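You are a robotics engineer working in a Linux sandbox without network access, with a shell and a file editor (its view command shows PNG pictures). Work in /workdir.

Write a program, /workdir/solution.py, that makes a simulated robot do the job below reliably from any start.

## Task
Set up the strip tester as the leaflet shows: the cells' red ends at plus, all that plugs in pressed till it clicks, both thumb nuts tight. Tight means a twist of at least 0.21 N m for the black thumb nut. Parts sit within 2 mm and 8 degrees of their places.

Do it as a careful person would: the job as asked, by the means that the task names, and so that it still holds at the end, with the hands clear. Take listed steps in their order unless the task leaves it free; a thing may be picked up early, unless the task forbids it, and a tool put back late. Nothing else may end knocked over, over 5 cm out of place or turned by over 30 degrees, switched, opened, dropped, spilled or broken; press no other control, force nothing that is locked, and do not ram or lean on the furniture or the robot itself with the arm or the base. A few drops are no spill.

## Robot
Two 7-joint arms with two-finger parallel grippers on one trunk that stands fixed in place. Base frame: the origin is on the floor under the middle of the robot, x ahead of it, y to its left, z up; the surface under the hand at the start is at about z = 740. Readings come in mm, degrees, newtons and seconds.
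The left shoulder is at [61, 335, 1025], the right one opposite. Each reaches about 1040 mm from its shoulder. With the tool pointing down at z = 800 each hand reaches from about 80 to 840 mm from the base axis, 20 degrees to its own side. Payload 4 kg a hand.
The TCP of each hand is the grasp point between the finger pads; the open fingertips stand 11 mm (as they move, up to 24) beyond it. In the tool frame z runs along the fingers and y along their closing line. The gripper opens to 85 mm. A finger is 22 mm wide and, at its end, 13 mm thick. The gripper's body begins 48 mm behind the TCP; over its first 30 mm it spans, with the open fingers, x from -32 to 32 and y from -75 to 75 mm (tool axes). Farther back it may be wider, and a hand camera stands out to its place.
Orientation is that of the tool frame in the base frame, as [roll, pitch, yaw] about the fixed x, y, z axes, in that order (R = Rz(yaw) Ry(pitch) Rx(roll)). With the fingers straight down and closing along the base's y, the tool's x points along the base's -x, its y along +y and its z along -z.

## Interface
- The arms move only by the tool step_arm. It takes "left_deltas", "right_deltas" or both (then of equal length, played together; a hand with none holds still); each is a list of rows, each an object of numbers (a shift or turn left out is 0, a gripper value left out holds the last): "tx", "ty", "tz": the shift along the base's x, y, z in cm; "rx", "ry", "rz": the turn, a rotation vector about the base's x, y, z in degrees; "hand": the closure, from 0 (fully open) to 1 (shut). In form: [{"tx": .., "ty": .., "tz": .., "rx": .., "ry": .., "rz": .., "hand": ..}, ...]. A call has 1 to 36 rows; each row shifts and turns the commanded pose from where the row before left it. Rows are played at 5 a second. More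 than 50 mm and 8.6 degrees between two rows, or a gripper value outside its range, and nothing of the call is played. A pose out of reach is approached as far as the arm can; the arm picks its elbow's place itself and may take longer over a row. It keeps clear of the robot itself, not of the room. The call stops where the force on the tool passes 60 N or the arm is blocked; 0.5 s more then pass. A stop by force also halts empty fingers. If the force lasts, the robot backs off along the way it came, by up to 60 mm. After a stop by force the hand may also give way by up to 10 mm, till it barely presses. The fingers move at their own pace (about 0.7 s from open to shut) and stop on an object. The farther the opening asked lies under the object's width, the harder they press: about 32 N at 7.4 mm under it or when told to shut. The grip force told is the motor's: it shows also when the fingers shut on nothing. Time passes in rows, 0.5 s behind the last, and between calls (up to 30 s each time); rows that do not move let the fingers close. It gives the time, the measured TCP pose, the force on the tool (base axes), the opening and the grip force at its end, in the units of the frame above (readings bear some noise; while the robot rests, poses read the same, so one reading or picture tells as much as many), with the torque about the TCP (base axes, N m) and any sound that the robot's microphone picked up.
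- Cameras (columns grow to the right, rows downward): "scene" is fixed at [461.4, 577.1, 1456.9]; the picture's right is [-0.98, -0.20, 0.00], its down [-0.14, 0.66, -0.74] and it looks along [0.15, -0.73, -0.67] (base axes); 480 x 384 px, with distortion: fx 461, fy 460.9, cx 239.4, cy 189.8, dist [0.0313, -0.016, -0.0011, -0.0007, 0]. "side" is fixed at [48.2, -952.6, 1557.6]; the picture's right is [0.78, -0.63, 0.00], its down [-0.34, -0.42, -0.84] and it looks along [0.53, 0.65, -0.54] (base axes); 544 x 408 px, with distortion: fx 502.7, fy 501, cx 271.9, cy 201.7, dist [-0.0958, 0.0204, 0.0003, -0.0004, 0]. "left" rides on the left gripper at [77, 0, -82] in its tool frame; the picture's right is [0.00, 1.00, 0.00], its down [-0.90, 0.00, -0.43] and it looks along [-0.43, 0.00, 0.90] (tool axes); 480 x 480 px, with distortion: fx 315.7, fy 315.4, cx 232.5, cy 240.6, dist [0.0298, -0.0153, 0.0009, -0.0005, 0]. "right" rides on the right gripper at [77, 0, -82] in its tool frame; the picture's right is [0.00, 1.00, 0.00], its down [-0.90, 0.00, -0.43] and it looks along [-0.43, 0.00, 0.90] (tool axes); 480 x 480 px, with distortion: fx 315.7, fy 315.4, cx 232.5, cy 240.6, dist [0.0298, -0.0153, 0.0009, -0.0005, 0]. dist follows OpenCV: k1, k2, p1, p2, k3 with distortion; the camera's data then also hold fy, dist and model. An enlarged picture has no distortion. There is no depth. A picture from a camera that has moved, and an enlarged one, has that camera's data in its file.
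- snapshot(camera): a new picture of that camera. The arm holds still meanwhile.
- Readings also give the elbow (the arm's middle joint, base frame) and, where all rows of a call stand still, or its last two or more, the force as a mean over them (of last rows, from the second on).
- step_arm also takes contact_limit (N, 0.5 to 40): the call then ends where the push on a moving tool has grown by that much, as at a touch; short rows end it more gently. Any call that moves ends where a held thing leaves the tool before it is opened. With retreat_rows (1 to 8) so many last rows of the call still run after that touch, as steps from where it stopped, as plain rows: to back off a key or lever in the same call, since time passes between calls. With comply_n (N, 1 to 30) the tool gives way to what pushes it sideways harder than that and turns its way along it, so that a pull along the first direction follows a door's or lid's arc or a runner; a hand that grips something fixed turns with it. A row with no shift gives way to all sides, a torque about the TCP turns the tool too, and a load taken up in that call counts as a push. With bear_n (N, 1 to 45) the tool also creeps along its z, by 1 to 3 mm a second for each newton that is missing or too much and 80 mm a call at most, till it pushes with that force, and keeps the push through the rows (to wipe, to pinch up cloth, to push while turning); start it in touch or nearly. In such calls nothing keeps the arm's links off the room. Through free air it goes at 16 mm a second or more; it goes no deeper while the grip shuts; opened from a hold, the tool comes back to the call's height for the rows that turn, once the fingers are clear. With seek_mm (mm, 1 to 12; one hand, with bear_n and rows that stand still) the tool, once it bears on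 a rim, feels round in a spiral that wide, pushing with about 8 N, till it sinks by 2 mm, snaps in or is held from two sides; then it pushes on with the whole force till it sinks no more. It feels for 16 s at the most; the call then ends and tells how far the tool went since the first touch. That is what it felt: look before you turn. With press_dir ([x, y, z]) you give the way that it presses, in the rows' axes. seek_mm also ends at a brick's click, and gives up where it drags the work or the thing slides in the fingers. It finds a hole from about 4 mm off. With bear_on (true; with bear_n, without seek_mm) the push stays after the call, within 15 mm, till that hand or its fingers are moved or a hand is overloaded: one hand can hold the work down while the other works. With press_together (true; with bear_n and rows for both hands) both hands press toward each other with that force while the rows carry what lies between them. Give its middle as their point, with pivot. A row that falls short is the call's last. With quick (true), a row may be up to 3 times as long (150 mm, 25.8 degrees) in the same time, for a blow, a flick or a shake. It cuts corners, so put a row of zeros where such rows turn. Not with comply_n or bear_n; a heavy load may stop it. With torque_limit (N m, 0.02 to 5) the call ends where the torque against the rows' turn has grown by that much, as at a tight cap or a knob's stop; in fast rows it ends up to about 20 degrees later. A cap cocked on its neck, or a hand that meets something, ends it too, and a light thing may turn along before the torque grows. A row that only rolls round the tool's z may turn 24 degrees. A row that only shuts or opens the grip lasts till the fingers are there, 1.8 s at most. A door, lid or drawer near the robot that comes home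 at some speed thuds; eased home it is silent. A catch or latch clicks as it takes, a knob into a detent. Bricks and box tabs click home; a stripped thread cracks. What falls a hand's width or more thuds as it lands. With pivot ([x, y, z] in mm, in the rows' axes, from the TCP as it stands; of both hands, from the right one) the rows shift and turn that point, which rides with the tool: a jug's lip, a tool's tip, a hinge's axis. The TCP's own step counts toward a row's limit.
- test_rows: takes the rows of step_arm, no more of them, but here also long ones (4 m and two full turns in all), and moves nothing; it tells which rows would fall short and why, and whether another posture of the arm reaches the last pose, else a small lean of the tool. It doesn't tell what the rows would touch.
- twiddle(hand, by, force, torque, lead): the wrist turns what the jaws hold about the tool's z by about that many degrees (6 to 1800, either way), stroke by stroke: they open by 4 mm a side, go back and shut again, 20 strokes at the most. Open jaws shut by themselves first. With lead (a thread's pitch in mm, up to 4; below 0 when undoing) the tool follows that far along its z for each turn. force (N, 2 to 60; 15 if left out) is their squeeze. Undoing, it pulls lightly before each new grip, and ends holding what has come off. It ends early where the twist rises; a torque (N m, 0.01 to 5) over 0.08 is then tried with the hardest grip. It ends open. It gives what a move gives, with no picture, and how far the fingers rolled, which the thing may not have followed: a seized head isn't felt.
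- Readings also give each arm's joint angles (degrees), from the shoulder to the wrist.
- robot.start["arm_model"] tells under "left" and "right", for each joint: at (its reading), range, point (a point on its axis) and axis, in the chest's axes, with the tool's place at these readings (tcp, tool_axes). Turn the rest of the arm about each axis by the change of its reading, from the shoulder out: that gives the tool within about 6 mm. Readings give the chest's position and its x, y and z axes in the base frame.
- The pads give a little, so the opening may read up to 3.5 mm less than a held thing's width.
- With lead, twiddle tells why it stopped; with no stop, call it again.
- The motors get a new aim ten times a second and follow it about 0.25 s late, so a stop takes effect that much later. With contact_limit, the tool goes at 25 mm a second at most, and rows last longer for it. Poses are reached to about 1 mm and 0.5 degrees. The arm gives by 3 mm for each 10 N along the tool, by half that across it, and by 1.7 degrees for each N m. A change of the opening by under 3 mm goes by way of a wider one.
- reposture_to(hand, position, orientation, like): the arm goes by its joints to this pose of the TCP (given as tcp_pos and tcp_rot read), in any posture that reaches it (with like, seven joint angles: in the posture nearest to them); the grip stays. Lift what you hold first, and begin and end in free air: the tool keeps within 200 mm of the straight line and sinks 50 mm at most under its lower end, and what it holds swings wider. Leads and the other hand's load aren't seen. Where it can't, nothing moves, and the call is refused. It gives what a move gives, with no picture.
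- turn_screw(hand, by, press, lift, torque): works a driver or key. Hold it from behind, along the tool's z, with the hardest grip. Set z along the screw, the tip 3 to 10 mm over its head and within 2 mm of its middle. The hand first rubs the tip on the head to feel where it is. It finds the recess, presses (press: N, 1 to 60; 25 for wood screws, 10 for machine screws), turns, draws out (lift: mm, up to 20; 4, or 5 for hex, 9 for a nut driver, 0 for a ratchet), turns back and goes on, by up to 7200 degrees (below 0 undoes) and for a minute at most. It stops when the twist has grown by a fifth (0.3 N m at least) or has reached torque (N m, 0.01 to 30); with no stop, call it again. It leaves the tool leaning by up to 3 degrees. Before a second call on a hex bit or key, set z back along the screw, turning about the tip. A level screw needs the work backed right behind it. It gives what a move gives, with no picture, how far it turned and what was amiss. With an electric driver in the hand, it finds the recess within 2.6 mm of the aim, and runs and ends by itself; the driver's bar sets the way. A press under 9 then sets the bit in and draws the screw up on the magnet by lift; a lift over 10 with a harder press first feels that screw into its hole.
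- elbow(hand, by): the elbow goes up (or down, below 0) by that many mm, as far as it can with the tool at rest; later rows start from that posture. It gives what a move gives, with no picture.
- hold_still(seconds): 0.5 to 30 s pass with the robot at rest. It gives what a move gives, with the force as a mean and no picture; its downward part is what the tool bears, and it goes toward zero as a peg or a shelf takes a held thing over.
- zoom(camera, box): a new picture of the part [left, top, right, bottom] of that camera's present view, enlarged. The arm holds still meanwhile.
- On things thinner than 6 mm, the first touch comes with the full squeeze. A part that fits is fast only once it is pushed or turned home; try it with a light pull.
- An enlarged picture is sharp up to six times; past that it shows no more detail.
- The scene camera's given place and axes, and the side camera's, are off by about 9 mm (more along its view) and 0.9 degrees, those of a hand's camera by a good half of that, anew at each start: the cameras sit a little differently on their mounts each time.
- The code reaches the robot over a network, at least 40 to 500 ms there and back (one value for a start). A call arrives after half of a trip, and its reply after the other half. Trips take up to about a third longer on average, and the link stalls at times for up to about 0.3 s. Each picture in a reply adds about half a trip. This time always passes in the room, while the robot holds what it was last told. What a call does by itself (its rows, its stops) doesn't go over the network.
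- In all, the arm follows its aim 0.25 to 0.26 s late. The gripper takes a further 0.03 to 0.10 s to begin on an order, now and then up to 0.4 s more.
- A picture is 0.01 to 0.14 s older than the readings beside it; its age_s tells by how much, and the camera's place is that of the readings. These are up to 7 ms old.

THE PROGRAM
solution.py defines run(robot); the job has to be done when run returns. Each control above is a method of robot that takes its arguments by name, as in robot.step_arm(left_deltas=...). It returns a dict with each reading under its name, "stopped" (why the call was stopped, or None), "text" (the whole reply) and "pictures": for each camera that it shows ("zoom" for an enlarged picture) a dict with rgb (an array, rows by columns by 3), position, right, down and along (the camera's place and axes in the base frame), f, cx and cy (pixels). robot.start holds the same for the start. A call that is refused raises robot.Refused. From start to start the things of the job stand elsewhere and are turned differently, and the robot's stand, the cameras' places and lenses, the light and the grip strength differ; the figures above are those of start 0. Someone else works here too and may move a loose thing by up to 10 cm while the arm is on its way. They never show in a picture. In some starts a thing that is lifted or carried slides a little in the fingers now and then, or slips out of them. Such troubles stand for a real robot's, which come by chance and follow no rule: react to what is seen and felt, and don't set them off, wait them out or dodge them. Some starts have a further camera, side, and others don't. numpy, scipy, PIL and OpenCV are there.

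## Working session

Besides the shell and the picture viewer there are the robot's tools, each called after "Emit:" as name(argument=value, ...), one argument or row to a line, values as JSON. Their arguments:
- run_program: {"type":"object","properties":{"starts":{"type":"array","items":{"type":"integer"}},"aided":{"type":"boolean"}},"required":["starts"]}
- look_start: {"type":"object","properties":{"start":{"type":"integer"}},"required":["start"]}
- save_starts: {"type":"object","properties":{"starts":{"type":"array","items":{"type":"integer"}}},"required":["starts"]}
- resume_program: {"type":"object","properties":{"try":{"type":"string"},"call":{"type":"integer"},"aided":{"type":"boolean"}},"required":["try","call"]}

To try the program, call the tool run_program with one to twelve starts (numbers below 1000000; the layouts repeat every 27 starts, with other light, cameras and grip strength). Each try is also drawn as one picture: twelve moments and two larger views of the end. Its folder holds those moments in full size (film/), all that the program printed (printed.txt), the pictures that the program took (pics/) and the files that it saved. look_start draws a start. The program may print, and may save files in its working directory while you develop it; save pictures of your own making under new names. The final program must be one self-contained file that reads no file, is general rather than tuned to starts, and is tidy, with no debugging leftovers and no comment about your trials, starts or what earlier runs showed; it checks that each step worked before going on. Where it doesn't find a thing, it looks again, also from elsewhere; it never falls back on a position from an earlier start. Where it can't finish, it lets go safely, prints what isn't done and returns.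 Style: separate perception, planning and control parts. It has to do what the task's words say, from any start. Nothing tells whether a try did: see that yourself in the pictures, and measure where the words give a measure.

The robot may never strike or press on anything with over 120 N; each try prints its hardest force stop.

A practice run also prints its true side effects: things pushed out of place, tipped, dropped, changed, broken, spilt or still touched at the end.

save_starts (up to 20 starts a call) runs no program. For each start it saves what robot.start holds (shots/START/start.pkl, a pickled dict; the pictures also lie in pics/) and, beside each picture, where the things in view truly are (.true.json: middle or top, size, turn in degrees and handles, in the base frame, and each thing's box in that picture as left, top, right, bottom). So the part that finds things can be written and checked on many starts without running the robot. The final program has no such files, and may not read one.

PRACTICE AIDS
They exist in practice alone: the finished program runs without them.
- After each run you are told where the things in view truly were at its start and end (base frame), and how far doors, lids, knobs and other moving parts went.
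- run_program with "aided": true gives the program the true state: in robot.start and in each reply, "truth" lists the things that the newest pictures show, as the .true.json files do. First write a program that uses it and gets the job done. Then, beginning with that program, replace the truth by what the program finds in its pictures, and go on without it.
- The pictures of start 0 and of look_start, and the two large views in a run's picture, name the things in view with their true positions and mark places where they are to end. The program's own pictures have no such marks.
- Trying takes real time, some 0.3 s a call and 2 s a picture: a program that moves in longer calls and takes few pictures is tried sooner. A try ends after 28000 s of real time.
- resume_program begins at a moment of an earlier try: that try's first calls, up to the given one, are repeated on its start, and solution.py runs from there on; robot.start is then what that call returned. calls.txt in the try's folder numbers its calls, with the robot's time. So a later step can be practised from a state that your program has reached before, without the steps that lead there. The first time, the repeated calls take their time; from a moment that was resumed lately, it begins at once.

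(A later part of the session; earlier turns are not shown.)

```bash
cd /workdir; cat src/p5_tester.py src/p6_parts.py
```

```text
def level_grid(xs, ys, z):
    x, y = np.meshgrid(xs, ys, indexing="ij")
    return np.dstack([x, y, np.full_like(x, z)])


def socket_tint(view, name, points):
    """How much the picture has the colour of a socket at these points, from 0 to 1."""
    r, g, b = np.moveaxis(view.sample(view.rgb, view.project(points)).astype(np.float32), -1, 0)
    tint = {"red lamp": 5 * (r - np.maximum(g, b)), "green lamp": 8 * (g - np.maximum(r, b)),
            "relay": 8 * (b - np.maximum(r, g)), "fuse": 6 * (np.minimum(r, g) - b)}[name]
    return np.clip(tint / (r + g + b + 30), 0, 1)


def spot_socket(view, name, near):
    """The middle of a socket that the view shows whole near a point, or None."""
    span = np.arange(-32.0, 33.0)
    grid = level_grid(near[0] + span, near[1] + span, near[2])
    tint = socket_tint(view, name, grid)
    blob = cv2.GaussianBlur(tint, (0, 0), 9)[14:-14, 14:-14]
    peak = grid[14:-14, 14:-14][np.unravel_index(blob.argmax(), blob.shape)]
    around = np.linalg.norm(grid - peak, axis=2) < 20
    mask = (around & (tint > 0.6)).astype(np.uint8)
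    if mask.sum() < 100 or not view.shows(grid[around]).all():
        return None
    return grid[tuple(np.round(cv2.minAreaRect(np.argwhere(mask))[0]).astype(int))]


def spot_tester(view, around, reach, cell, headings):
    """Best match of the tester's row of coloured sockets within reach of a place: (score, pose)."""
    margin = int(135 / cell)
    span = np.arange(-int(reach / cell) - margin, int(reach / cell) + margin + 1) * cell
    xs, ys = around[0] + span, around[1] + span
    grid = level_grid(xs, ys, DECK + 6)
    disc = cv2.getStructuringElement(cv2.MORPH_ELLIPSE, (2 * int(12.5 / cell) + 1,) * 2).astype(np.float32)
    tints = {name: cv2.filter2D(socket_tint(view, name, grid), -1, disc / disc.sum()).clip(0) for name in SOCKETS}
    best = (0.0, None)
    for heading in headings:
        score = 1.0
        for name, tint in tints.items():
            dx, dy, _ = about_z(heading) @ [*SOCKETS[name], 0] / cell
            score = score * cv2.warpAffine(tint, np.array([[1, 0, -dy], [0, 1, -dx]]), tint.shape[::-1])
        score = score[margin:-margin, margin:-margin] ** 0.25
        i, j = np.unravel_index(score.argmax(), score.shape)
        if score[i, j] > best[0]:
            best = (score[i, j], Pose([xs[i + margin], ys[j + margin], DECK], about_z(heading)))
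    return best


def rough_tester(views):
    """The tester's pose to a few centimetres, or None."""
    spots = sorted((spot_tester(v, (620, 0), 380, 3, range(-40, 41, 5)) for v in views), key=lambda s: -s[0])
    spots = [pose for score, pose in spots if score > 0.45]
    if not spots:
        return None
    spots = max(([q for q in spots if np.linalg.norm(q.p - p.p) < 60] for p in spots), key=len)
    return Pose(np.median([p.p for p in spots], 0), about_z(np.median([p.heading for p in spots])))


def calibrate(views, guess):
    """Find how the hand cameras sit on their mounts, and the tester's pose, from views of the tester.

    Gives that pose, or None where the tester's edges do not fit the pictures.
    """
    arms = list(dict.fromkeys(v.arm for v in views))
    for arm in arms:
        arm.camera = CAMERA_MOUNT
        arm.camera_offset = np.median([v.told_tool.p - v.reading.p for v in views if v.arm is arm], 0)
    spread = np.r_[np.tile([4, 4, 7, 0.5, 0.5, 0.5], len(arms)), 50, 50, 10]
    moved, tester = np.zeros(len(spread)), guess

    def adjust(sightings, noise):
        nonlocal moved, tester
        for round_ in range(6):
            slopes, errors = [], []
            for view, points, normals in sightings:
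                world, outward = tester.apply(points), normals @ view.pose.R.T
                seen, first = view.pose.local(world), 6 * arms.index(view.arm)
                slope = np.zeros((len(points), len(spread)))
                slope[:, first:first + 6] = -np.c_[normals, np.radians(np.cross(seen, normals))]
                slope[:, -3:] = np.c_[outward[:, :2], np.radians(np.cross(world - tester.p, outward)[:, 2])]
                slopes.append(slope)
                errors.append((seen * normals).sum(1))
            slope, error = np.vstack(slopes), np.concatenate(errors)
            weight = 1 / (1 + (error / max(noise, 1.5 * np.median(np.abs(error)))) ** 2) ** 2 / noise ** 2
            step = -np.linalg.solve(slope.T @ (slope * weight[:, None]) + np.diag(spread ** -2),
                                    slope.T @ (weight * error) + moved * spread ** -2)
            moved, tester = moved + step, tester.nudged([*step[-3:-1], 0, 0, 0, step[-1]])
            for arm, own in zip(arms, moved[:-3].reshape(-1, 6)):
                arm.camera = CAMERA_MOUNT @ Pose(own[:3], turn(own[3:]))

    sightings = []
    for view, name in itertools.product(views, SOCKETS):
        socket = np.array([[*SOCKETS[name], 4]])
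        spot = spot_socket(view, name, guess.apply(socket[0]))
        if spot is not None:
            sightings += [(view, socket, unit(np.cross(view.pose.local([spot]), axis))) for axis in np.eye(3)[:2]]
    if any(sum(view.arm is arm for view, _, _ in sightings) < 10 for arm in arms):
        return None
    adjust(sightings, 1.2)
    for reach in (6, 5, 4, 4, 3, 3, 2, 1.5, 1, 1):
        adjust([(v, *Edges(v, TESTER_MARKS, tester).search(reach).planes()) for v in views], 0.35 * reach)
    for view in views:
        view.cache.pop("clear", None)
    support = [edge_support(TESTER_MARKS, tester, [v for v in views if v.arm is arm])[0] for arm in arms]
    return tester if min(support) > 0.55 else None
# Scores from which a part may be there, from which close views settle it, and from which one view does.
FOUND, SURE, PLAIN = 0.3, 0.57, 0.7


def white_balance(views, tester):
    """Take the colour of the tester's deck as white for each hand's camera."""
    bare = tester.apply(level_grid(np.arange(-22, 12, 4), np.arange(-125, 126, 10), 0).reshape(-1, 3))
    for arm in dict.fromkeys(view.arm for view in views):
        samples = [v.sample(v.rgb, v.project(bare))[v.shows(bare)] for v in views if v.arm is arm]
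        arm.white = np.median(np.vstack(samples), 0).astype(np.float32)


def edge_field(colours):
    """For each pixel its edge's strength, up to 1, times the cosine and sine of twice its angle from the rows' axis."""
    channels = cv2.transform(colours, np.float32([[1 / 3, 1 / 3, 1 / 3], [1, -1, 0], [0.5, 0.5, -1]]))
    dx, dy = cv2.Sobel(channels, -1, 0, 1, scale=0.25), cv2.Sobel(channels, -1, 1, 0, scale=0.25)
    xx, yy, xy = (cv2.transform(p, np.ones((1, 3), np.float32)) for p in (dx * dx, dy * dy, dx * dy))
    contrast = np.sqrt(xx + yy) / (channels[..., 0] + 0.25) + 1e-6
    strength = contrast / (contrast + 0.06) * (contrast / cv2.dilate(contrast, np.ones((3, 3))))
    return np.dstack([xx - yy, 2 * xy]) * (strength / (xx + yy + 1e-9))[..., None]


class Levels:
    """Edges and colours of several views, laid over each other on level planes.

    Only what really lies at a plane's height comes out sharp on it.
    """

    BINS = 8

    def __init__(self, views, centre, half, cell=1.5):
        self.cell = cell
        self.xs, self.ys = (c + np.arange(-int(h / cell), int(h / cell) + 1) * cell for c, h in zip(centre, half))
        self.base = TABLE + 15
        self.flat = [self.flatten(view) for view in views]
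        self.cache = {}

    def flatten(self, view):
        """The view's eye; and its edge directions, colours and cover on the part of the base plane that it shows."""
        grid = level_grid(self.xs, self.ys, self.base)
        pixels, eye = view.project(grid), view.pose.p
        cover = view.sample(view.clear, pixels, cv2.INTER_NEAREST) * (angle_between(grid - eye, -UP) < 56)
        cover = cv2.erode(cover.astype(np.float32), np.ones((5, 5)))
        blur = 0.45 * self.cell * view.focal[0] / (eye[2] - self.base)
        colours = view.sample(cv2.GaussianBlur(view.colours, (0, 0), blur), pixels)
        image = np.dstack([edge_field(colours), colours, np.ones_like(cover)]) * cover[..., None]
        left, top, width, height = cv2.boundingRect(cover.astype(np.uint8))
        return eye, (top, left), (4000 * image[top:top + height + 1, left:left + width + 1]).astype(np.int16)

    def remember(self, key, make):
        if key not in self.cache:
            self.cache[key] = make()
        return self.cache[key]

    def plane(self, z):
        """The views' mean edge directions and colours at a height."""
        def make():
            total = np.zeros((len(self.xs), len(self.ys), 6), np.float32)
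            for eye, corner, image in self.flat:
                zoom = (eye[2] - self.base) / (eye[2] - z)
                row, column = (eye[:2] - [self.xs[0], self.ys[0]]) / self.cell * (1 - zoom) - corner
                total += cv2.warpAffine(image, np.array([[zoom, 0, column], [0, zoom, row]]), total.shape[1::-1],
                                        flags=cv2.INTER_LINEAR | cv2.WARP_INVERSE_MAP)
            return np.float16(total[..., :2] / (total[..., 5:] + 1200)), np.float16(total[..., 2:5] / (total[..., 5:] + 4))
        return [np.float32(image) for image in self.remember(z, make)]

    def edges(self, z, direction):
        """How strongly an edge runs near each cell, across the direction of that bin, from 0 to 100."""
        def make():
            angle = 2 * np.pi * direction / self.BINS
            response = self.plane(z)[0] @ np.float32([np.cos(angle), np.sin(angle)])
            return (100 * (response + cv2.dilate(response, np.ones((3, 3)))) / 2).astype(np.int8)
        return self.remember((z, direction), make)

    def tint(self, z, tint):
        """How well the colours near each cell fit a tint, from 0 to 100."""
        def make():
            field, colours = self.plane(z)
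            likeness = tint.likeness(cv2.blur(colours, (3, 3)))
            if tint.printed:
                likeness *= np.minimum(cv2.blur(np.linalg.norm(field, axis=2), (9, 9)) / tint.printed, 1) ** 2
            return (100 * likeness).astype(np.int8)
        return self.remember((z, tint), make)

    def mean(self, maps, points):
        """For every cell, the mean of the maps at the points' offsets from it, from 0 to 1."""
        total = np.zeros((len(self.xs), len(self.ys)), np.int16)
        for image, shift in zip(maps, np.round(points[:, :2] / self.cell).astype(int)):
            target, source = (tuple(slice(max(-k, 0), max(n - max(k, 0), 0)) for k, n in zip(s, total.shape)) for s in (shift, -shift))
            total[target] += image[source]
        return total * np.float32(0.01 / len(points))

    def match(self, kind, pose, index):
        """How well a part in this pose fits when its middle is moved over each cell; index picks its edges."""
        def level(point):
            return 3 * round(point[2] / 3)

        score = 1.0
        for group in index:
            points, along = pose.apply(kind.shape.points[group]), kind.shape.tangents[group] @ pose.R.T
            bins = np.round(np.arctan2(along[:, 0], -along[:, 1]) / np.pi * self.BINS).astype(int) % self.BINS
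            score = score * np.maximum(self.mean([self.edges(level(p), b) for p, b in zip(points, bins)], points), 0)
        score = np.sqrt(score)
        for tint, points, shown in kind.swatches(pose.local(pose.p + 3000 * UP)):
            if shown.any():
                points = pose.apply(points[shown])
                score *= 0.1 + 0.9 * self.mean([self.tint(level(p), tint) for p in points], points)
        return score

    def candidates(self, kind, rests, count):
        """The likeliest poses of such a part, as (score, pose)."""
        shape, poses = kind.shape, []
        best, which = np.zeros((2, len(self.xs), len(self.ys)), np.float32)
        for rest in rests:
            index = shape.visible_edges(rest.local(rest.apply(shape.centre) + 3000 * UP))[0]
            along = np.abs(shape.tangents[index] @ rest.R.T)
            groups = [index[(along.argmax(1) == axis) & (along[:, 2] < 0.6)] for axis in (0, 1)]
            groups = [group[np.linspace(0, len(group) - 1, 20).astype(int)] for group in groups]
            alike = [Pose(R=rest.R @ R @ rest.R.T) for R in kind.turns.R]
            period = min([p.heading % 360 for p in alike if p.tilt < 1 and abs(p.heading) > 1] + [360])
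            for heading in np.linspace(0, period, int(period / min(15, 280 / shape.radius) + 0.9), endpoint=False):
                poses.append(Pose(R=about_z(heading)) @ rest)
                score = self.match(kind, poses[-1], groups)
                np.copyto(which, len(poses) - 1, where=score > best)
                np.maximum(best, score, out=best)
        apart = np.ones((int(max(12, shape.radius / 3) / self.cell) | 1,) * 2)
        peaks = np.argwhere((best == cv2.dilate(best, apart)) & (best > 0.12))
        peaks = peaks[np.argsort(-best[tuple(peaks.T)])[:count]]
        return [(best[i, j], poses[int(which[i, j])].shifted([self.xs[i], self.ys[j], 0])) for i, j in peaks]


class Part:
    """A thing of some kind, with its pose in the base frame.

    examined tells that it was seen closely from several sides, and slack that it has yet to be pressed or tightened.
    """

    def __init__(self, kind, pose, score=1.0):
        self.kind, self.pose, self.score = kind, pose, score
        self.examined = self.slack = False

    @property
    def centre(self):
        return self.pose.apply(self.kind.shape.centre)

    @property
    def corners(self):
        return self.pose.apply(self.kind.shape.corners)

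    def tops(self):
        """Points on its upper surface, one over each whole millimetre of x and y."""
        points = []
        for solid in self.kind.shape.solids:
            corners = self.pose.apply(solid.corners)
            x, y = np.meshgrid(*[np.arange(int(c.min()) - 2, c.max() + 2) for c in corners.T[:2]])
            points.append(np.c_[x.ravel(), y.ravel(), solid.top(self.pose, x, y).ravel()])
        return np.vstack(points).astype(np.float32)

    @property
    def placed(self):
        return self.kind.shape, self.pose

    def sits_at(self, place, distance, angle):
        """Whether it is within a distance and an angle of a pose, or of one that is alike."""
        return (np.linalg.norm(self.centre - place.apply(self.kind.shape.centre)) < distance
                and min(Pose(R=R).gap(Pose(R=place.R))[1] for R in self.pose.R @ self.kind.turns.R) < angle + 8 * (len(self.kind.turns.p) > 4))

    def overlaps(self, other):
        if np.linalg.norm(self.centre - other.centre) > self.kind.shape.radius + other.kind.shape.radius:
            return False
        return any(a.kind.shape.distance(a.pose.local(b.pose.apply(b.kind.core))).min() < -1.5
                   for a, b in ((self, other), (other, self)))


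def views_of(part, views, most=6):
    """The views that show most of a part from not too far aside."""
    corners = part.pose.apply(part.kind.core)
    ranked = [(view.shows(corners).mean() * np.cos(np.radians(angle_between(view.pose.p - part.centre, UP))), view) for view in views]
    return [view for merit, view in sorted(ranked, key=lambda pair: -pair[0])[:most] if merit > 0.35]


def colour_fit(part, views):
    """How well the pictures show the part's colours where it should be, from 0 to 1."""
    likeness = [[0.0]] + [[1.0] for _ in part.kind.tints[1:]]
    for view in views:
        smooth = view.remember("smooth", lambda: cv2.blur(view.rgb, (3, 3)))
        for samples, (tint, points, shown) in zip(likeness, part.kind.swatches(part.pose.local(view.pose.p))):
            points = part.pose.apply(points[shown])
            samples.extend(tint.likeness(view.sample(smooth, view.project(points))[view.shows(points)] / view.arm.white))
    return np.prod([np.mean(samples[len(samples) > 3:]) for samples in likeness])


def refit(part, views, blockers, spread, reaches, axes=np.eye(3)):
    """The part as the views show it near its supposed pose, scored by its edges and colours."""
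    shape = part.kind.shape
    part = Part(part.kind, fit_pose(shape, part.pose, views, spread, reaches, axes, blockers))
    part.score = edge_support(shape, part.pose, views, blockers, 0.7)[0] * (0.3 + 0.7 * colour_fit(part, views))
    return part


def settle(part, views, blockers):
    """Refine a rough pose from several views and score it. A part that lies nearly flat is laid flat."""
    kind, views = part.kind, views_of(part, views)
    if len(views) < 2:
        return Part(kind, part.pose, 0.0)
    propped = kind.perches or not laid_flat(kind, part.pose)
    free = [4, 4, 4, 8, 8, 8] if propped else [3, 3, 1, 2, 2, 8]
    pose = fit_pose(kind.shape, part.pose, views, free, (4, 3, 2, 1.5) if propped else (2, 1.5), blockers=blockers)
    flat = laid_flat(kind, pose)
    return refit(Part(kind, flat or pose), views, blockers, [2, 2, 0, 0, 0, 4] if flat else free, (1.2, 1))


def laid_flat(kind, pose):
    """The nearest pose in which the part rests level on the table, or None if it is not close to one."""
    centre = pose.apply(kind.shape.centre)
    for rest in [kind.upright, *kind.tumbles]:
        ups = (kind.turns.R @ rest.R[2]) @ pose.R.T
        up = ups[ups[:, 2].argmax()]
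        lift = rest.apply(kind.shape.centre)[2] - centre[2]
        if abs(lift) < 2.0 and np.radians(angle_between(up, UP)) * kind.shape.radius < 2.0:
            return pose.swung(turn_between(up, UP), centre).raised(lift)
    return None


class Held(Part):
    """A part between the pads, with its pose in the tool's frame and the width that is held, by default that of two faces."""

    def __init__(self, kind, pose, score=1.0, width=None):
        alike = pose @ kind.turns
        self.pinch = max(kind.pinches, key=lambda pinch: np.abs(alike.R[:, 1, pinch.axis]).max())
        self.width = width or (self.pinch.high - self.pinch.low)[self.pinch.axis]
        super().__init__(kind, alike[np.round(np.abs(alike.R[:, 1, self.pinch.axis]), 4).argmax()], score)

    def squared(self):
        """The same, once the pads have squared and centred it."""
        axis, middle = self.pose.R[:, self.pinch.axis], self.pose.apply((self.pinch.low + self.pinch.high) / 2)
        return Held(self.kind, self.pose.swung(turn_between(axis, [0, np.sign(axis[1]), 0]), middle).shifted([0, -middle[1], 0]))


def find_parts(views, centre, half, wanted, known):
    """Look in a region for the wanted numbers of upright parts, by kind, apart from the known things."""
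    levels, found = Levels(views, centre, half), []
    blockers = [thing.placed for thing in known if thing.kind is TESTER]
    for kind, count in wanted.items():
        rough = levels.candidates(kind, [kind.upright, *kind.perches], 40)
        rough = [(score, pose) for score, pose in rough if not any(map(Part(kind, pose).overlaps, known))][:count + 3]
        found += [settle(Part(kind, pose), views, blockers) for score, pose in rough
                  if score > 0.55 * rough[min(count, len(rough)) - 1][0]]
    parts = []
    for part in sorted(found, key=lambda p: -p.score):
        room = sum(p.kind is part.kind for p in parts) < wanted[part.kind]
        if room and part.score > FOUND and not any(part.overlaps(other) for other in parts + known):
            parts.append(part)
    return parts
```

```bash
cd /workdir; cat src/p6b_hunt.py src/p7_bench.py
```

```text
@functools.lru_cache(maxsize=None)
def aspects(kind):
    """Directions all round a part; for each, the edge samples that show best from there, and which tint points show."""
    shape, k = kind.shape, np.arange(240) + 0.5
    z = 1 - 2 * k / len(k)
    directions = np.c_[np.sqrt(1 - z * z) * np.cos(2.39996 * k), np.sqrt(1 - z * z) * np.sin(2.39996 * k), z]
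    size = np.minimum([solid.radius / 10 for solid in shape.solids] + [0.8], 1)[shape.owner] ** 2
    chosen, shown = [], []
    for direction in directions:
        index, rim = shape.visible_edges(shape.centre + 400 * direction)
        axis = np.abs(shape.tangents[index]).argmax(1)
        weight = (0.4 + rim) * size[index] * np.linalg.norm(np.cross(shape.tangents[index], direction), axis=1)
        weight /= np.bincount(axis, weight)[axis] ** 0.4 + 1e-6
        shown.append([swatch[2] for swatch in kind.swatches(shape.centre + 400 * direction)])
        chosen.append(index[np.searchsorted(np.cumsum(weight), (np.arange(32) + 0.5) / 32 * weight.sum())])
    return (directions, np.float32(shape.points - shape.centre)[chosen], np.float32(shape.tangents)[chosen],
            [np.float32(masks) for masks in zip(*shown)])


class Hunt:
    """A search for a part that may lie in any attitude: many poses are drawn, scored in all views, and bred.

    The poses place the part's middle, not its origin. ground gives the height of what lies under points, if it rests.
    """

    def __init__(self, kind, views, centre, ground=None):
        self.kind, self.ground, self.random = kind, ground, np.random.default_rng(0)
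        self.maps = [self.prepare(view, centre) for view in views]

    def prepare(self, view, centre):
        """The camera's matrix and eye, and images of cover, tints and edges (blurred three ways), a millimetre to a pixel."""
        size = int(PICTURE_SIZE * min(1 / view.scale(centre), 1))
        colours, clear = (cv2.resize(image, (size, size), interpolation=cv2.INTER_AREA) for image in (view.colours, view.clear))
        clear = cv2.erode(clear, np.ones((3, 3)), borderValue=0).astype(np.float32)
        field = edge_field(cv2.GaussianBlur(colours, (0, 0), 0.6)) * clear[..., None]
        fields = [cv2.GaussianBlur(field, (0, 0), blur) * (0.5 + blur) for blur in (3, 1.8, 1)]
        fields = [(f / np.maximum(np.linalg.norm(f, axis=2, keepdims=True), 1)).view(np.complex64).ravel() for f in fields]
        tints = [(cv2.GaussianBlur(tint.likeness(colours), (0, 0), 1.5) * clear).ravel() for tint, _ in self.kind.tints]
        lens = np.c_[np.diag(view.focal), view.centre + 0.5] * size / PICTURE_SIZE
        return np.vstack([lens, UP]) @ view.pose.R.T, view.pose.p, size, clear.ravel(), tints, fields

    @staticmethod
    def pixels(points, size):
        """Columns, rows and flat indices of points that were put through a camera's matrix."""
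        u, v = (points[..., k] / np.maximum(points[..., 2], 1) for k in (0, 1))
        return u, v, np.clip(v, 0, size - 1).astype(np.int32) * size + np.clip(u, 0, size - 1).astype(np.int32)

    def glow(self, points):
        """How much the views agree that points have the part's main colour."""
        total = cover = 0.0
        for matrix, eye, size, clear, tints, _ in self.maps:
            index = self.pixels((points - eye) @ matrix.T, size)[2]
            total, cover = total + tints[0][index], cover + clear[index]
        return total / (cover + 0.5)

    def score(self, poses, level):
        """How well poses fit the views, with the edges at one level of sharpness."""
        kind = self.kind
        directions, points, tangents, shown = aspects(kind)
        sums = np.zeros((len(kind.tints) + 1, 2, len(poses.p)))
        for matrix, eye, size, clear, tints, fields in self.maps:
            aspect = (np.einsum("ni,nij->nj", eye - poses.p, poses.R) @ directions.T).argmax(1)
            axes = np.swapaxes(matrix @ poses.R, 1, 2).astype(np.float32)
            middle = ((poses.p - eye) @ matrix.T).astype(np.float32)[:, None]
            u, v, index = self.pixels(points[aspect] @ axes + middle, size)
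            along = tangents[aspect] @ axes
            across = (along[..., 0] - u * along[..., 2]) + 1j * (along[..., 1] - v * along[..., 2])
            response = (fields[level][index] * across * across).real / (across.real ** 2 + across.imag ** 2 + 1e-6)
            sums[0] += response.mean(1), clear[index].mean(1)
            for k, (_, inside) in enumerate(kind.tints):
                index = self.pixels((inside - kind.shape.centre).astype(np.float32) @ axes + middle, size)[2]
                sums[k + 1] += (tints[k][index] * shown[k][aspect]).sum(1), (clear[index] * shown[k][aspect]).sum(1)
        sums[2:, 0] += 1
        fits = sums[1:, 0] / (sums[1:, 1] + 1)
        colour = (0.1 + 0.9 * fits[0]) * np.prod(0.35 + 0.65 * fits[1:], axis=0)
        return sums[0, 0] / (sums[0, 1] + 0.8) * colour / (1 + (self.sinking(poses) / 9) ** 2 if self.ground else 1)

    def sinking(self, poses):
        """How deep poses put the part into the ground; below zero where they leave it in the air."""
        body = poses.apply(self.kind.body[None] - self.kind.shape.centre)
        return (self.ground(body) - body[..., 2]).max(1)

    def draw(self, spots, count):
        """Random poses that rest on the ground near the spots: half of them in any attitude, the others nearly flat."""
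        kind, random = self.kind, self.random
        rests = np.array([rest.R for rest in [kind.upright, *kind.tumbles]])[random.integers(len(kind.tumbles) + 1, size=count)]
        sway = np.minimum(25 / kind.gyration, 3) * random.choice([0.02, 0.15, 0.5, 1], (count, 1)) * random.normal(size=(count, 3))
        R = Rotation.from_rotvec(random.uniform(0, 2 * np.pi, (count, 1)) * UP).as_matrix() @ rests @ Rotation.from_rotvec(sway).as_matrix()
        poses = Pose(np.c_[spots[random.integers(len(spots), size=count)] + random.uniform(-2, 2, (count, 2)), np.zeros(count)], R)
        return poses.shifted(self.sinking(poses)[:, None] * UP)

    def breed(self, poses, level, step):
        """Each pose or the best of its variations, by about step millimetres; and the scores."""
        noise = self.random.normal(size=(len(poses.p), 12, 6)) * self.random.uniform(0.2, 1, (len(poses.p), 12, 1)) * step
        noise[:, 0] = 0
        R = poses.R[:, None] @ Rotation.from_rotvec((noise[..., 3:] / self.kind.gyration).reshape(-1, 3)).as_matrix().reshape(-1, 12, 3, 3)
        shift = (poses.R[:, None] @ (noise[..., :3] * (1 + np.ptp(self.kind.body, axis=0) / 80))[..., None])[..., 0] * 0.7
        brood = Pose((poses.p[:, None] + shift).reshape(-1, 3), R.reshape(-1, 3, 3))
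        scores = self.scores(brood, level).reshape(-1, 12)
        return brood[12 * np.arange(len(scores)) + scores.argmax(1)], scores.max(1)

    def scores(self, poses, level):
        return np.concatenate([self.score(poses[first:first + 2000], level) for first in range(0, len(poses.p), 2000)])

    def fittest(self, poses, scores, count):
        """The best poses, but only one of those that are nearly alike, and not all from one place."""
        order = np.argsort(-scores)[:20 * count]
        axes = poses.R[order] * (np.abs(self.kind.turns.R.diagonal(0, 1, 2)).min(0) > 0.9) * self.kind.gyration[::-1]
        keys = np.c_[poses.p[order], np.abs(axes).reshape(-1, 9), 9 * np.sign(axes[:, :, 2])] / 6
        order = order[np.sort(np.unique(keys.round(), axis=0, return_index=True)[1])]
        crowd, merit = collections.Counter(), []
        for index, key in zip(order, map(tuple, (poses.p[order, :2] / 30).round())):
            crowd[key] += 1
            merit.append(scores[index] / (1 + crowd[key] / count))
        return poses[order[np.argsort(merit)[::-1][:count]]]

    def run(self, centre, reach):
        """The likeliest poses of the part within reach of a place."""
        grid = level_grid(*[np.arange(c - reach, c + reach + 1, 3) for c in centre[:2]], 0).reshape(-1, 3)
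        glow = np.max([self.glow(grid + (self.ground(grid) + lift)[:, None] * UP) for lift in (4, 10, 17, 25, 35)], axis=0)
        spots = grid[glow > 0.55 * glow.max(), :2]
        if glow.max() < 0.25:
            return []
        poses = [self.draw(spots, 10000) for _ in range(int(np.clip(len(spots) / 25, 6, 40)))]
        poses = Pose(np.vstack([batch.p for batch in poses]), np.vstack([batch.R for batch in poses]))
        scores = self.scores(poses, 0)
        for count, level, step in [(3000, 0, 4), (2000, 0, 3.5), (1200, 0, 3), (800, 1, 2.5), (500, 1, 2), (300, 1, 2), (200, 1, 1.5),
                                   (120, 2, 1.5), (80, 2, 1), (60, 2, 1), (60, 2, 0.7)]:
            poses, scores = self.breed(self.fittest(poses, scores, count), level, step)
        poses = self.fittest(poses, scores, 12) @ Pose(-self.kind.shape.centre)
        return [poses[k] for k in range(len(poses.p))]


def steady(part, ground):
    """Whether the part rests on the ground without sinking in, with its middle between the places where it touches."""
    overturn = Pose([0, 0, 2000], turn([180, 0, 0]))
    under = Part(part.kind, overturn @ part.pose).tops
    under = overturn.local(under[under[:, 2] > 0])
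    gaps = under[:, 2] - np.array([ground(under + [x, y, 0]) for x, y in both_signs(3, 3)])
    touching = under[gaps.min(0) < 3, :2].astype(np.float32)
    return (len(touching) > 0 and gaps.max(0).min() > -3
            and cv2.pointPolygonTest(cv2.convexHull(touching), tuple(part.centre[:2]), True) > -2)


def likeliest(kind, views, centre, reach, ground, known, guesses=()):
    """Where the views may show such a part within reach of a place, apart from the known things: the best first."""
    if len(views) < 2:
        return []
    flat = Levels(views, centre, [reach + kind.shape.radius] * 2).candidates(kind, [kind.upright, *kind.tumbles, *kind.perches], 30)
    flat = [pose for _, pose in flat if not any(map(Part(kind, pose).overlaps, known))][:4]
    blockers = [thing.placed for thing in known]
    parts = [settle(Part(kind, pose), views, blockers) for pose in [*guesses, *flat, *Hunt(kind, views, centre, ground).run(centre, reach)]]
    for part in parts:
        part.score *= 1 if laid_flat(kind, part.pose) else 0.87 if steady(part, ground) else 0.75
    found = []
    for part in sorted(parts, key=lambda part: -part.score):
        if part.score > FOUND and not any(map(part.overlaps, known + found)):
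            found.append(part)
    return found


def seen_in_hand(held, view):
    """The held part as a view shows it. Where it doesn't fit well, it's looked for as if it had slid in the fingers."""
    kind, shape, tool = held.kind, held.kind.shape, view.tool
    down = unit(-tool.R[2] * [1, 0, 1])
    axes = tool.R @ turn_between(UP, down)

    def fitted(guess, across, along, swing, aside=0.0):
        """The part near a guess, and how many of its edge samples the picture bears out."""
        pose = fit_pose(shape, tool @ guess, [view], [across, 0.3, along, 0.5, swing, 0.5], (1.5, 1, 0.7), axes, aside=aside)
        support, samples = edge_support(shape, pose, [view], (), 0.6)
        return Held(kind, tool.inverse() @ pose, support if samples > 15 else 1.0), support * samples

    def merit(other):
        """The score, less what speaks against such a move: parts slide down, and seldom up or aside."""
        shift = other.centre - held.centre
        odd = other.pose.gap(held.pose)[1] + max(shift @ down, -3 * shift @ down) + 6 * np.linalg.norm(np.cross(shift, down))
        return other.score - min(0.01 * odd, 0.3)

    seen, evidence = fitted(held.pose, 0.5, 0.5, 2)
    if seen.score > 0.92:
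        return seen
    pad = np.array([0, 0, fingertip(held.width) - 5])
    swung = Pose.stack([held.pose.swung(turn([0, angle, 0]), pad) for angle in np.arange(-180, 180, 120 / max(shape.radius, 20))])
    shifts = lattice(range(-16, 17, 2) if shape.radius < 50 else [0], [0], range(-6, 27, 2)) @ turn_between(UP, down).T
    slid = Pose((swung.p[:, None] + shifts).reshape(-1, 3), np.repeat(swung.R, len(shifts), 0))
    scores = Hunt(kind, [view], tool.apply(held.centre)).scores(tool @ slid @ Pose(shape.centre), 1)
    others = ([fitted(held.pose.shifted(depth * down), 0.4, 1, 2, aside)
               for depth in (-3, 0, 2, 4, 6, 8, 10, 13) for aside in (-1.2, 0, 1.2)]
              + [fitted(slid[k], 3, 3, 6) for k in np.argsort(-scores)[:10]])
    needed = np.clip(seen.score + 0.3, 0.75, 0.85)
    jaws = lattice(range(-11, 12, 2), (1 - held.width / 2, 0, held.width / 2 - 1), fingertip(held.width) - np.arange(0, 34, 2))
    return max([seen, *[other for other, hits in others if other.score > needed and hits > max(0.85 * evidence, 15)
                        and shape.distance(other.pose.local(jaws)).min() < 1]], key=merit)
# How far to each side of the tester its kit is laid out, and how far the survey sees.
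KIT_WIDTH, SURVEY_WIDTH = 395, 480


def stereo_points(a, b, nearest=110.0, focal=260.0, size=520, band=65, margin=15):
    """Points in space that two views, taken side by side, both show. They are matched in overlapping bands of rows."""
    base = b.pose.p - a.pose.p
    down = unit(np.cross(a.pose.R[:, 2] + b.pose.R[:, 2], base))
    axes = np.c_[unit(base), down, np.cross(unit(base), down)]
    span = 16 * int(focal * np.linalg.norm(base) / nearest / 16 + 1)
    matcher = cv2.StereoSGBM_create(0, span, 3, 216, 864, 1, 31, 12, 60, 2, cv2.STEREO_SGBM_MODE_HH4)

    def covariance(p, q):
        return cv2.blur(p * q, (9, 7)) - cv2.blur(p, (9, 7)) * cv2.blur(q, (9, 7))

    def points_in(top):
        u, v = np.float32(np.meshgrid(np.arange(size + span), np.arange(band + 2 * margin)))
        rays = np.dstack([(u - size / 2 - span) / focal, (v + top - margin - size / 2) / focal, np.ones_like(u)]) @ axes.T
        images, masks, greys = [], [], []
        for view in (a, b):
            pixels = view.project(view.pose.p + rays)
            images.append(view.sample(view.rgb, pixels))
            masks.append(cv2.erode(view.sample(view.clear, pixels, cv2.INTER_NEAREST), np.ones((7, 7))))
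            greys.append(cv2.GaussianBlur(images[-1].mean(2, dtype=np.float32), (0, 0), 0.8))
        shift = matcher.compute(*images).astype(np.float32) / 16
        one, other = greys[0], cv2.remap(greys[1], u - shift, v, cv2.INTER_LINEAR)
        alike = covariance(one, other) / np.sqrt((covariance(one, one) + 4) * (covariance(other, other) + 4))
        shared = masks[0] & cv2.remap(masks[1], u - shift, v, cv2.INTER_NEAREST)
        sure = (shift > 5) & (shared > 0) & (alike > 0.85) & (np.abs(cv2.Sobel(one, -1, 1, 0)) > 24)
        sure[:margin] = sure[-margin:] = False
        return a.pose.p + rays[sure] * focal * np.linalg.norm(base) / shift[sure, None]

    return np.vstack([points_in(top) for top in range(0, size, band)])


class Bench:
    """What is known to be on the table: the tester, fixtures, loose and fitted parts, and other clutter."""

    LOW, SIZE = np.array([-340, -620]), (760, 1240)

    def __init__(self, tester):
        self.tester = Part(TESTER, tester)
        self.fixtures, self.loose, self.fitted = [], [], []
        self.corner = np.round(tester.p[:2]).astype(int) + self.LOW
        self.clutter = np.zeros(self.SIZE, np.float32)
        self.extent = self.tester.corners[:, :2]

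    @property
    def fixed(self):
        return [self.tester, *self.fixtures, *self.fitted]

    @property
    def solid(self):
        """The things whose shapes are known well."""
        return [self.tester, *self.fitted, *self.loose]

    @property
    def missing(self):
        """How many parts of each kind are neither fitted nor known to lie about."""
        wanted = collections.Counter(kind for step in LEAFLET for kind, _ in step)
        return wanted - collections.Counter(part.kind for part in self.fitted + self.loose)

    @property
    def strays(self):
        """The loose parts that lie on the tester."""
        return [part for part in self.loose if (np.abs(self.tester.pose.local(part.pose.apply(part.kind.core)) - [0, 0, 60])
                                                < [72, 136, 60]).all(1).any()]

    def trust(self, part):
        """The score of a find, lessened where it lies so far aside that it may belong to other work."""
        return part.score * (1 if abs(self.tester.pose.local(part.centre)[1]) < KIT_WIDTH else 0.8)

    def cells(self, points):
        index = np.rint(points[..., :2] - self.corner).astype(np.int32)
        return np.clip(index[..., 0], 0, self.SIZE[0] - 1), np.clip(index[..., 1], 0, self.SIZE[1] - 1)

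    def heights(self, things):
        """Map of the things' tops, one cell to a square millimetre."""
        heights = np.zeros(self.SIZE, np.float32)
        for thing in things:
            points = thing.tops
            np.maximum.at(heights, self.cells(points), points[:, 2])
        return heights

    def ground(self):
        """A function that gives the height of what a falling part would land on under some points."""
        heights = np.maximum(self.heights(self.fixed + self.loose), np.where(self.clutter > TABLE + 50, self.clutter, TABLE))
        return lambda points: heights[self.cells(points)]

    def map_clutter(self, points):
        """Enter as obstacles the points that stand on the table in clusters and belong to no known thing."""
        points = points[(points[:, 2] > TABLE + 10) & (np.abs(points[:, :2] - self.corner - np.array(self.SIZE) / 2)
                                                       < np.array(self.SIZE) / 2).all(1)]
        points = points[cKDTree(points).query(points, [14])[0][:, 0] < 6]
        known = grown(self.heights(self.fixed + self.loose), 12)
        points = points[known[self.cells(points)] == 0]
        np.maximum.at(self.clutter, self.cells(points), points[:, 2])
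        self.clutter = grown(self.clutter, 3)
        _, label, statistics, _ = cv2.connectedComponentsWithStats((self.clutter > 0).astype(np.uint8))
        self.clutter[statistics[label, cv2.CC_STAT_AREA] < 190] = 0
        self.clutter = cv2.erode(self.clutter, np.ones((5, 5)))
        # What stands tall behind the tester is taken to go on rising where the cameras lose sight of it.
        back = self.clutter[self.cells(self.tester.corners)[0].max():]
        rise = 2.0 * np.arange(len(back))[:, None]
        ramp = np.maximum.accumulate(np.where(back > TABLE + 50, back - rise, -np.inf)) + rise
        ramp = cv2.morphologyEx(np.maximum(ramp, 0).astype(np.float32), cv2.MORPH_CLOSE, np.ones((1, 41)))
        np.maximum(back, np.minimum(ramp - 15, TABLE + 320), out=back)
        unseen = np.abs(np.arange(self.SIZE[1]) + self.LOW[1]) > SURVEY_WIDTH
        self.clutter[:, unseen] = np.maximum(self.clutter[:, unseen], TABLE + 130)

    def loosen(self, point):
        """Note that some plugged part has come unlatched, most likely one near a point.

        What covers the blocks has to come off for them to be pressed, which is no longer done once a nut is on.
        """
        closed = any(part.kind is NUT for part in self.fitted)
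        self.fitted.sort(key=lambda part: np.linalg.norm(part.centre - point))
        for part in self.fitted:
            part.slack |= part.kind.clicks and not (closed and part.kind is BLOCK)
        if not closed:
            self.loose += [part for kind in (PLATE, STRIP) for part in self.fitted if part.kind is kind]
            self.fitted = [part for part in self.fitted if part.kind not in (PLATE, STRIP)]

    def add_loose(self, parts):
        """Enter parts that were found, and take them out of the clutter."""
        self.loose += parts
        self.clutter[(grown(self.heights(parts), 12) > 0) & (self.clutter < TABLE + 50)] = 0
        self.extent = np.vstack([self.extent, *[part.centre[:2] for part in parts]])


def grown(heights, radius, start=0):
    """A height map with everything on it widened by a radius; start is the radius that it has been widened by."""
    for step in range(start, radius):
        heights = cv2.dilate(heights, cv2.getStructuringElement(cv2.MORPH_RECT if step % 5 in (0, 3) else cv2.MORPH_CROSS, (3, 3)))
    return heights
```

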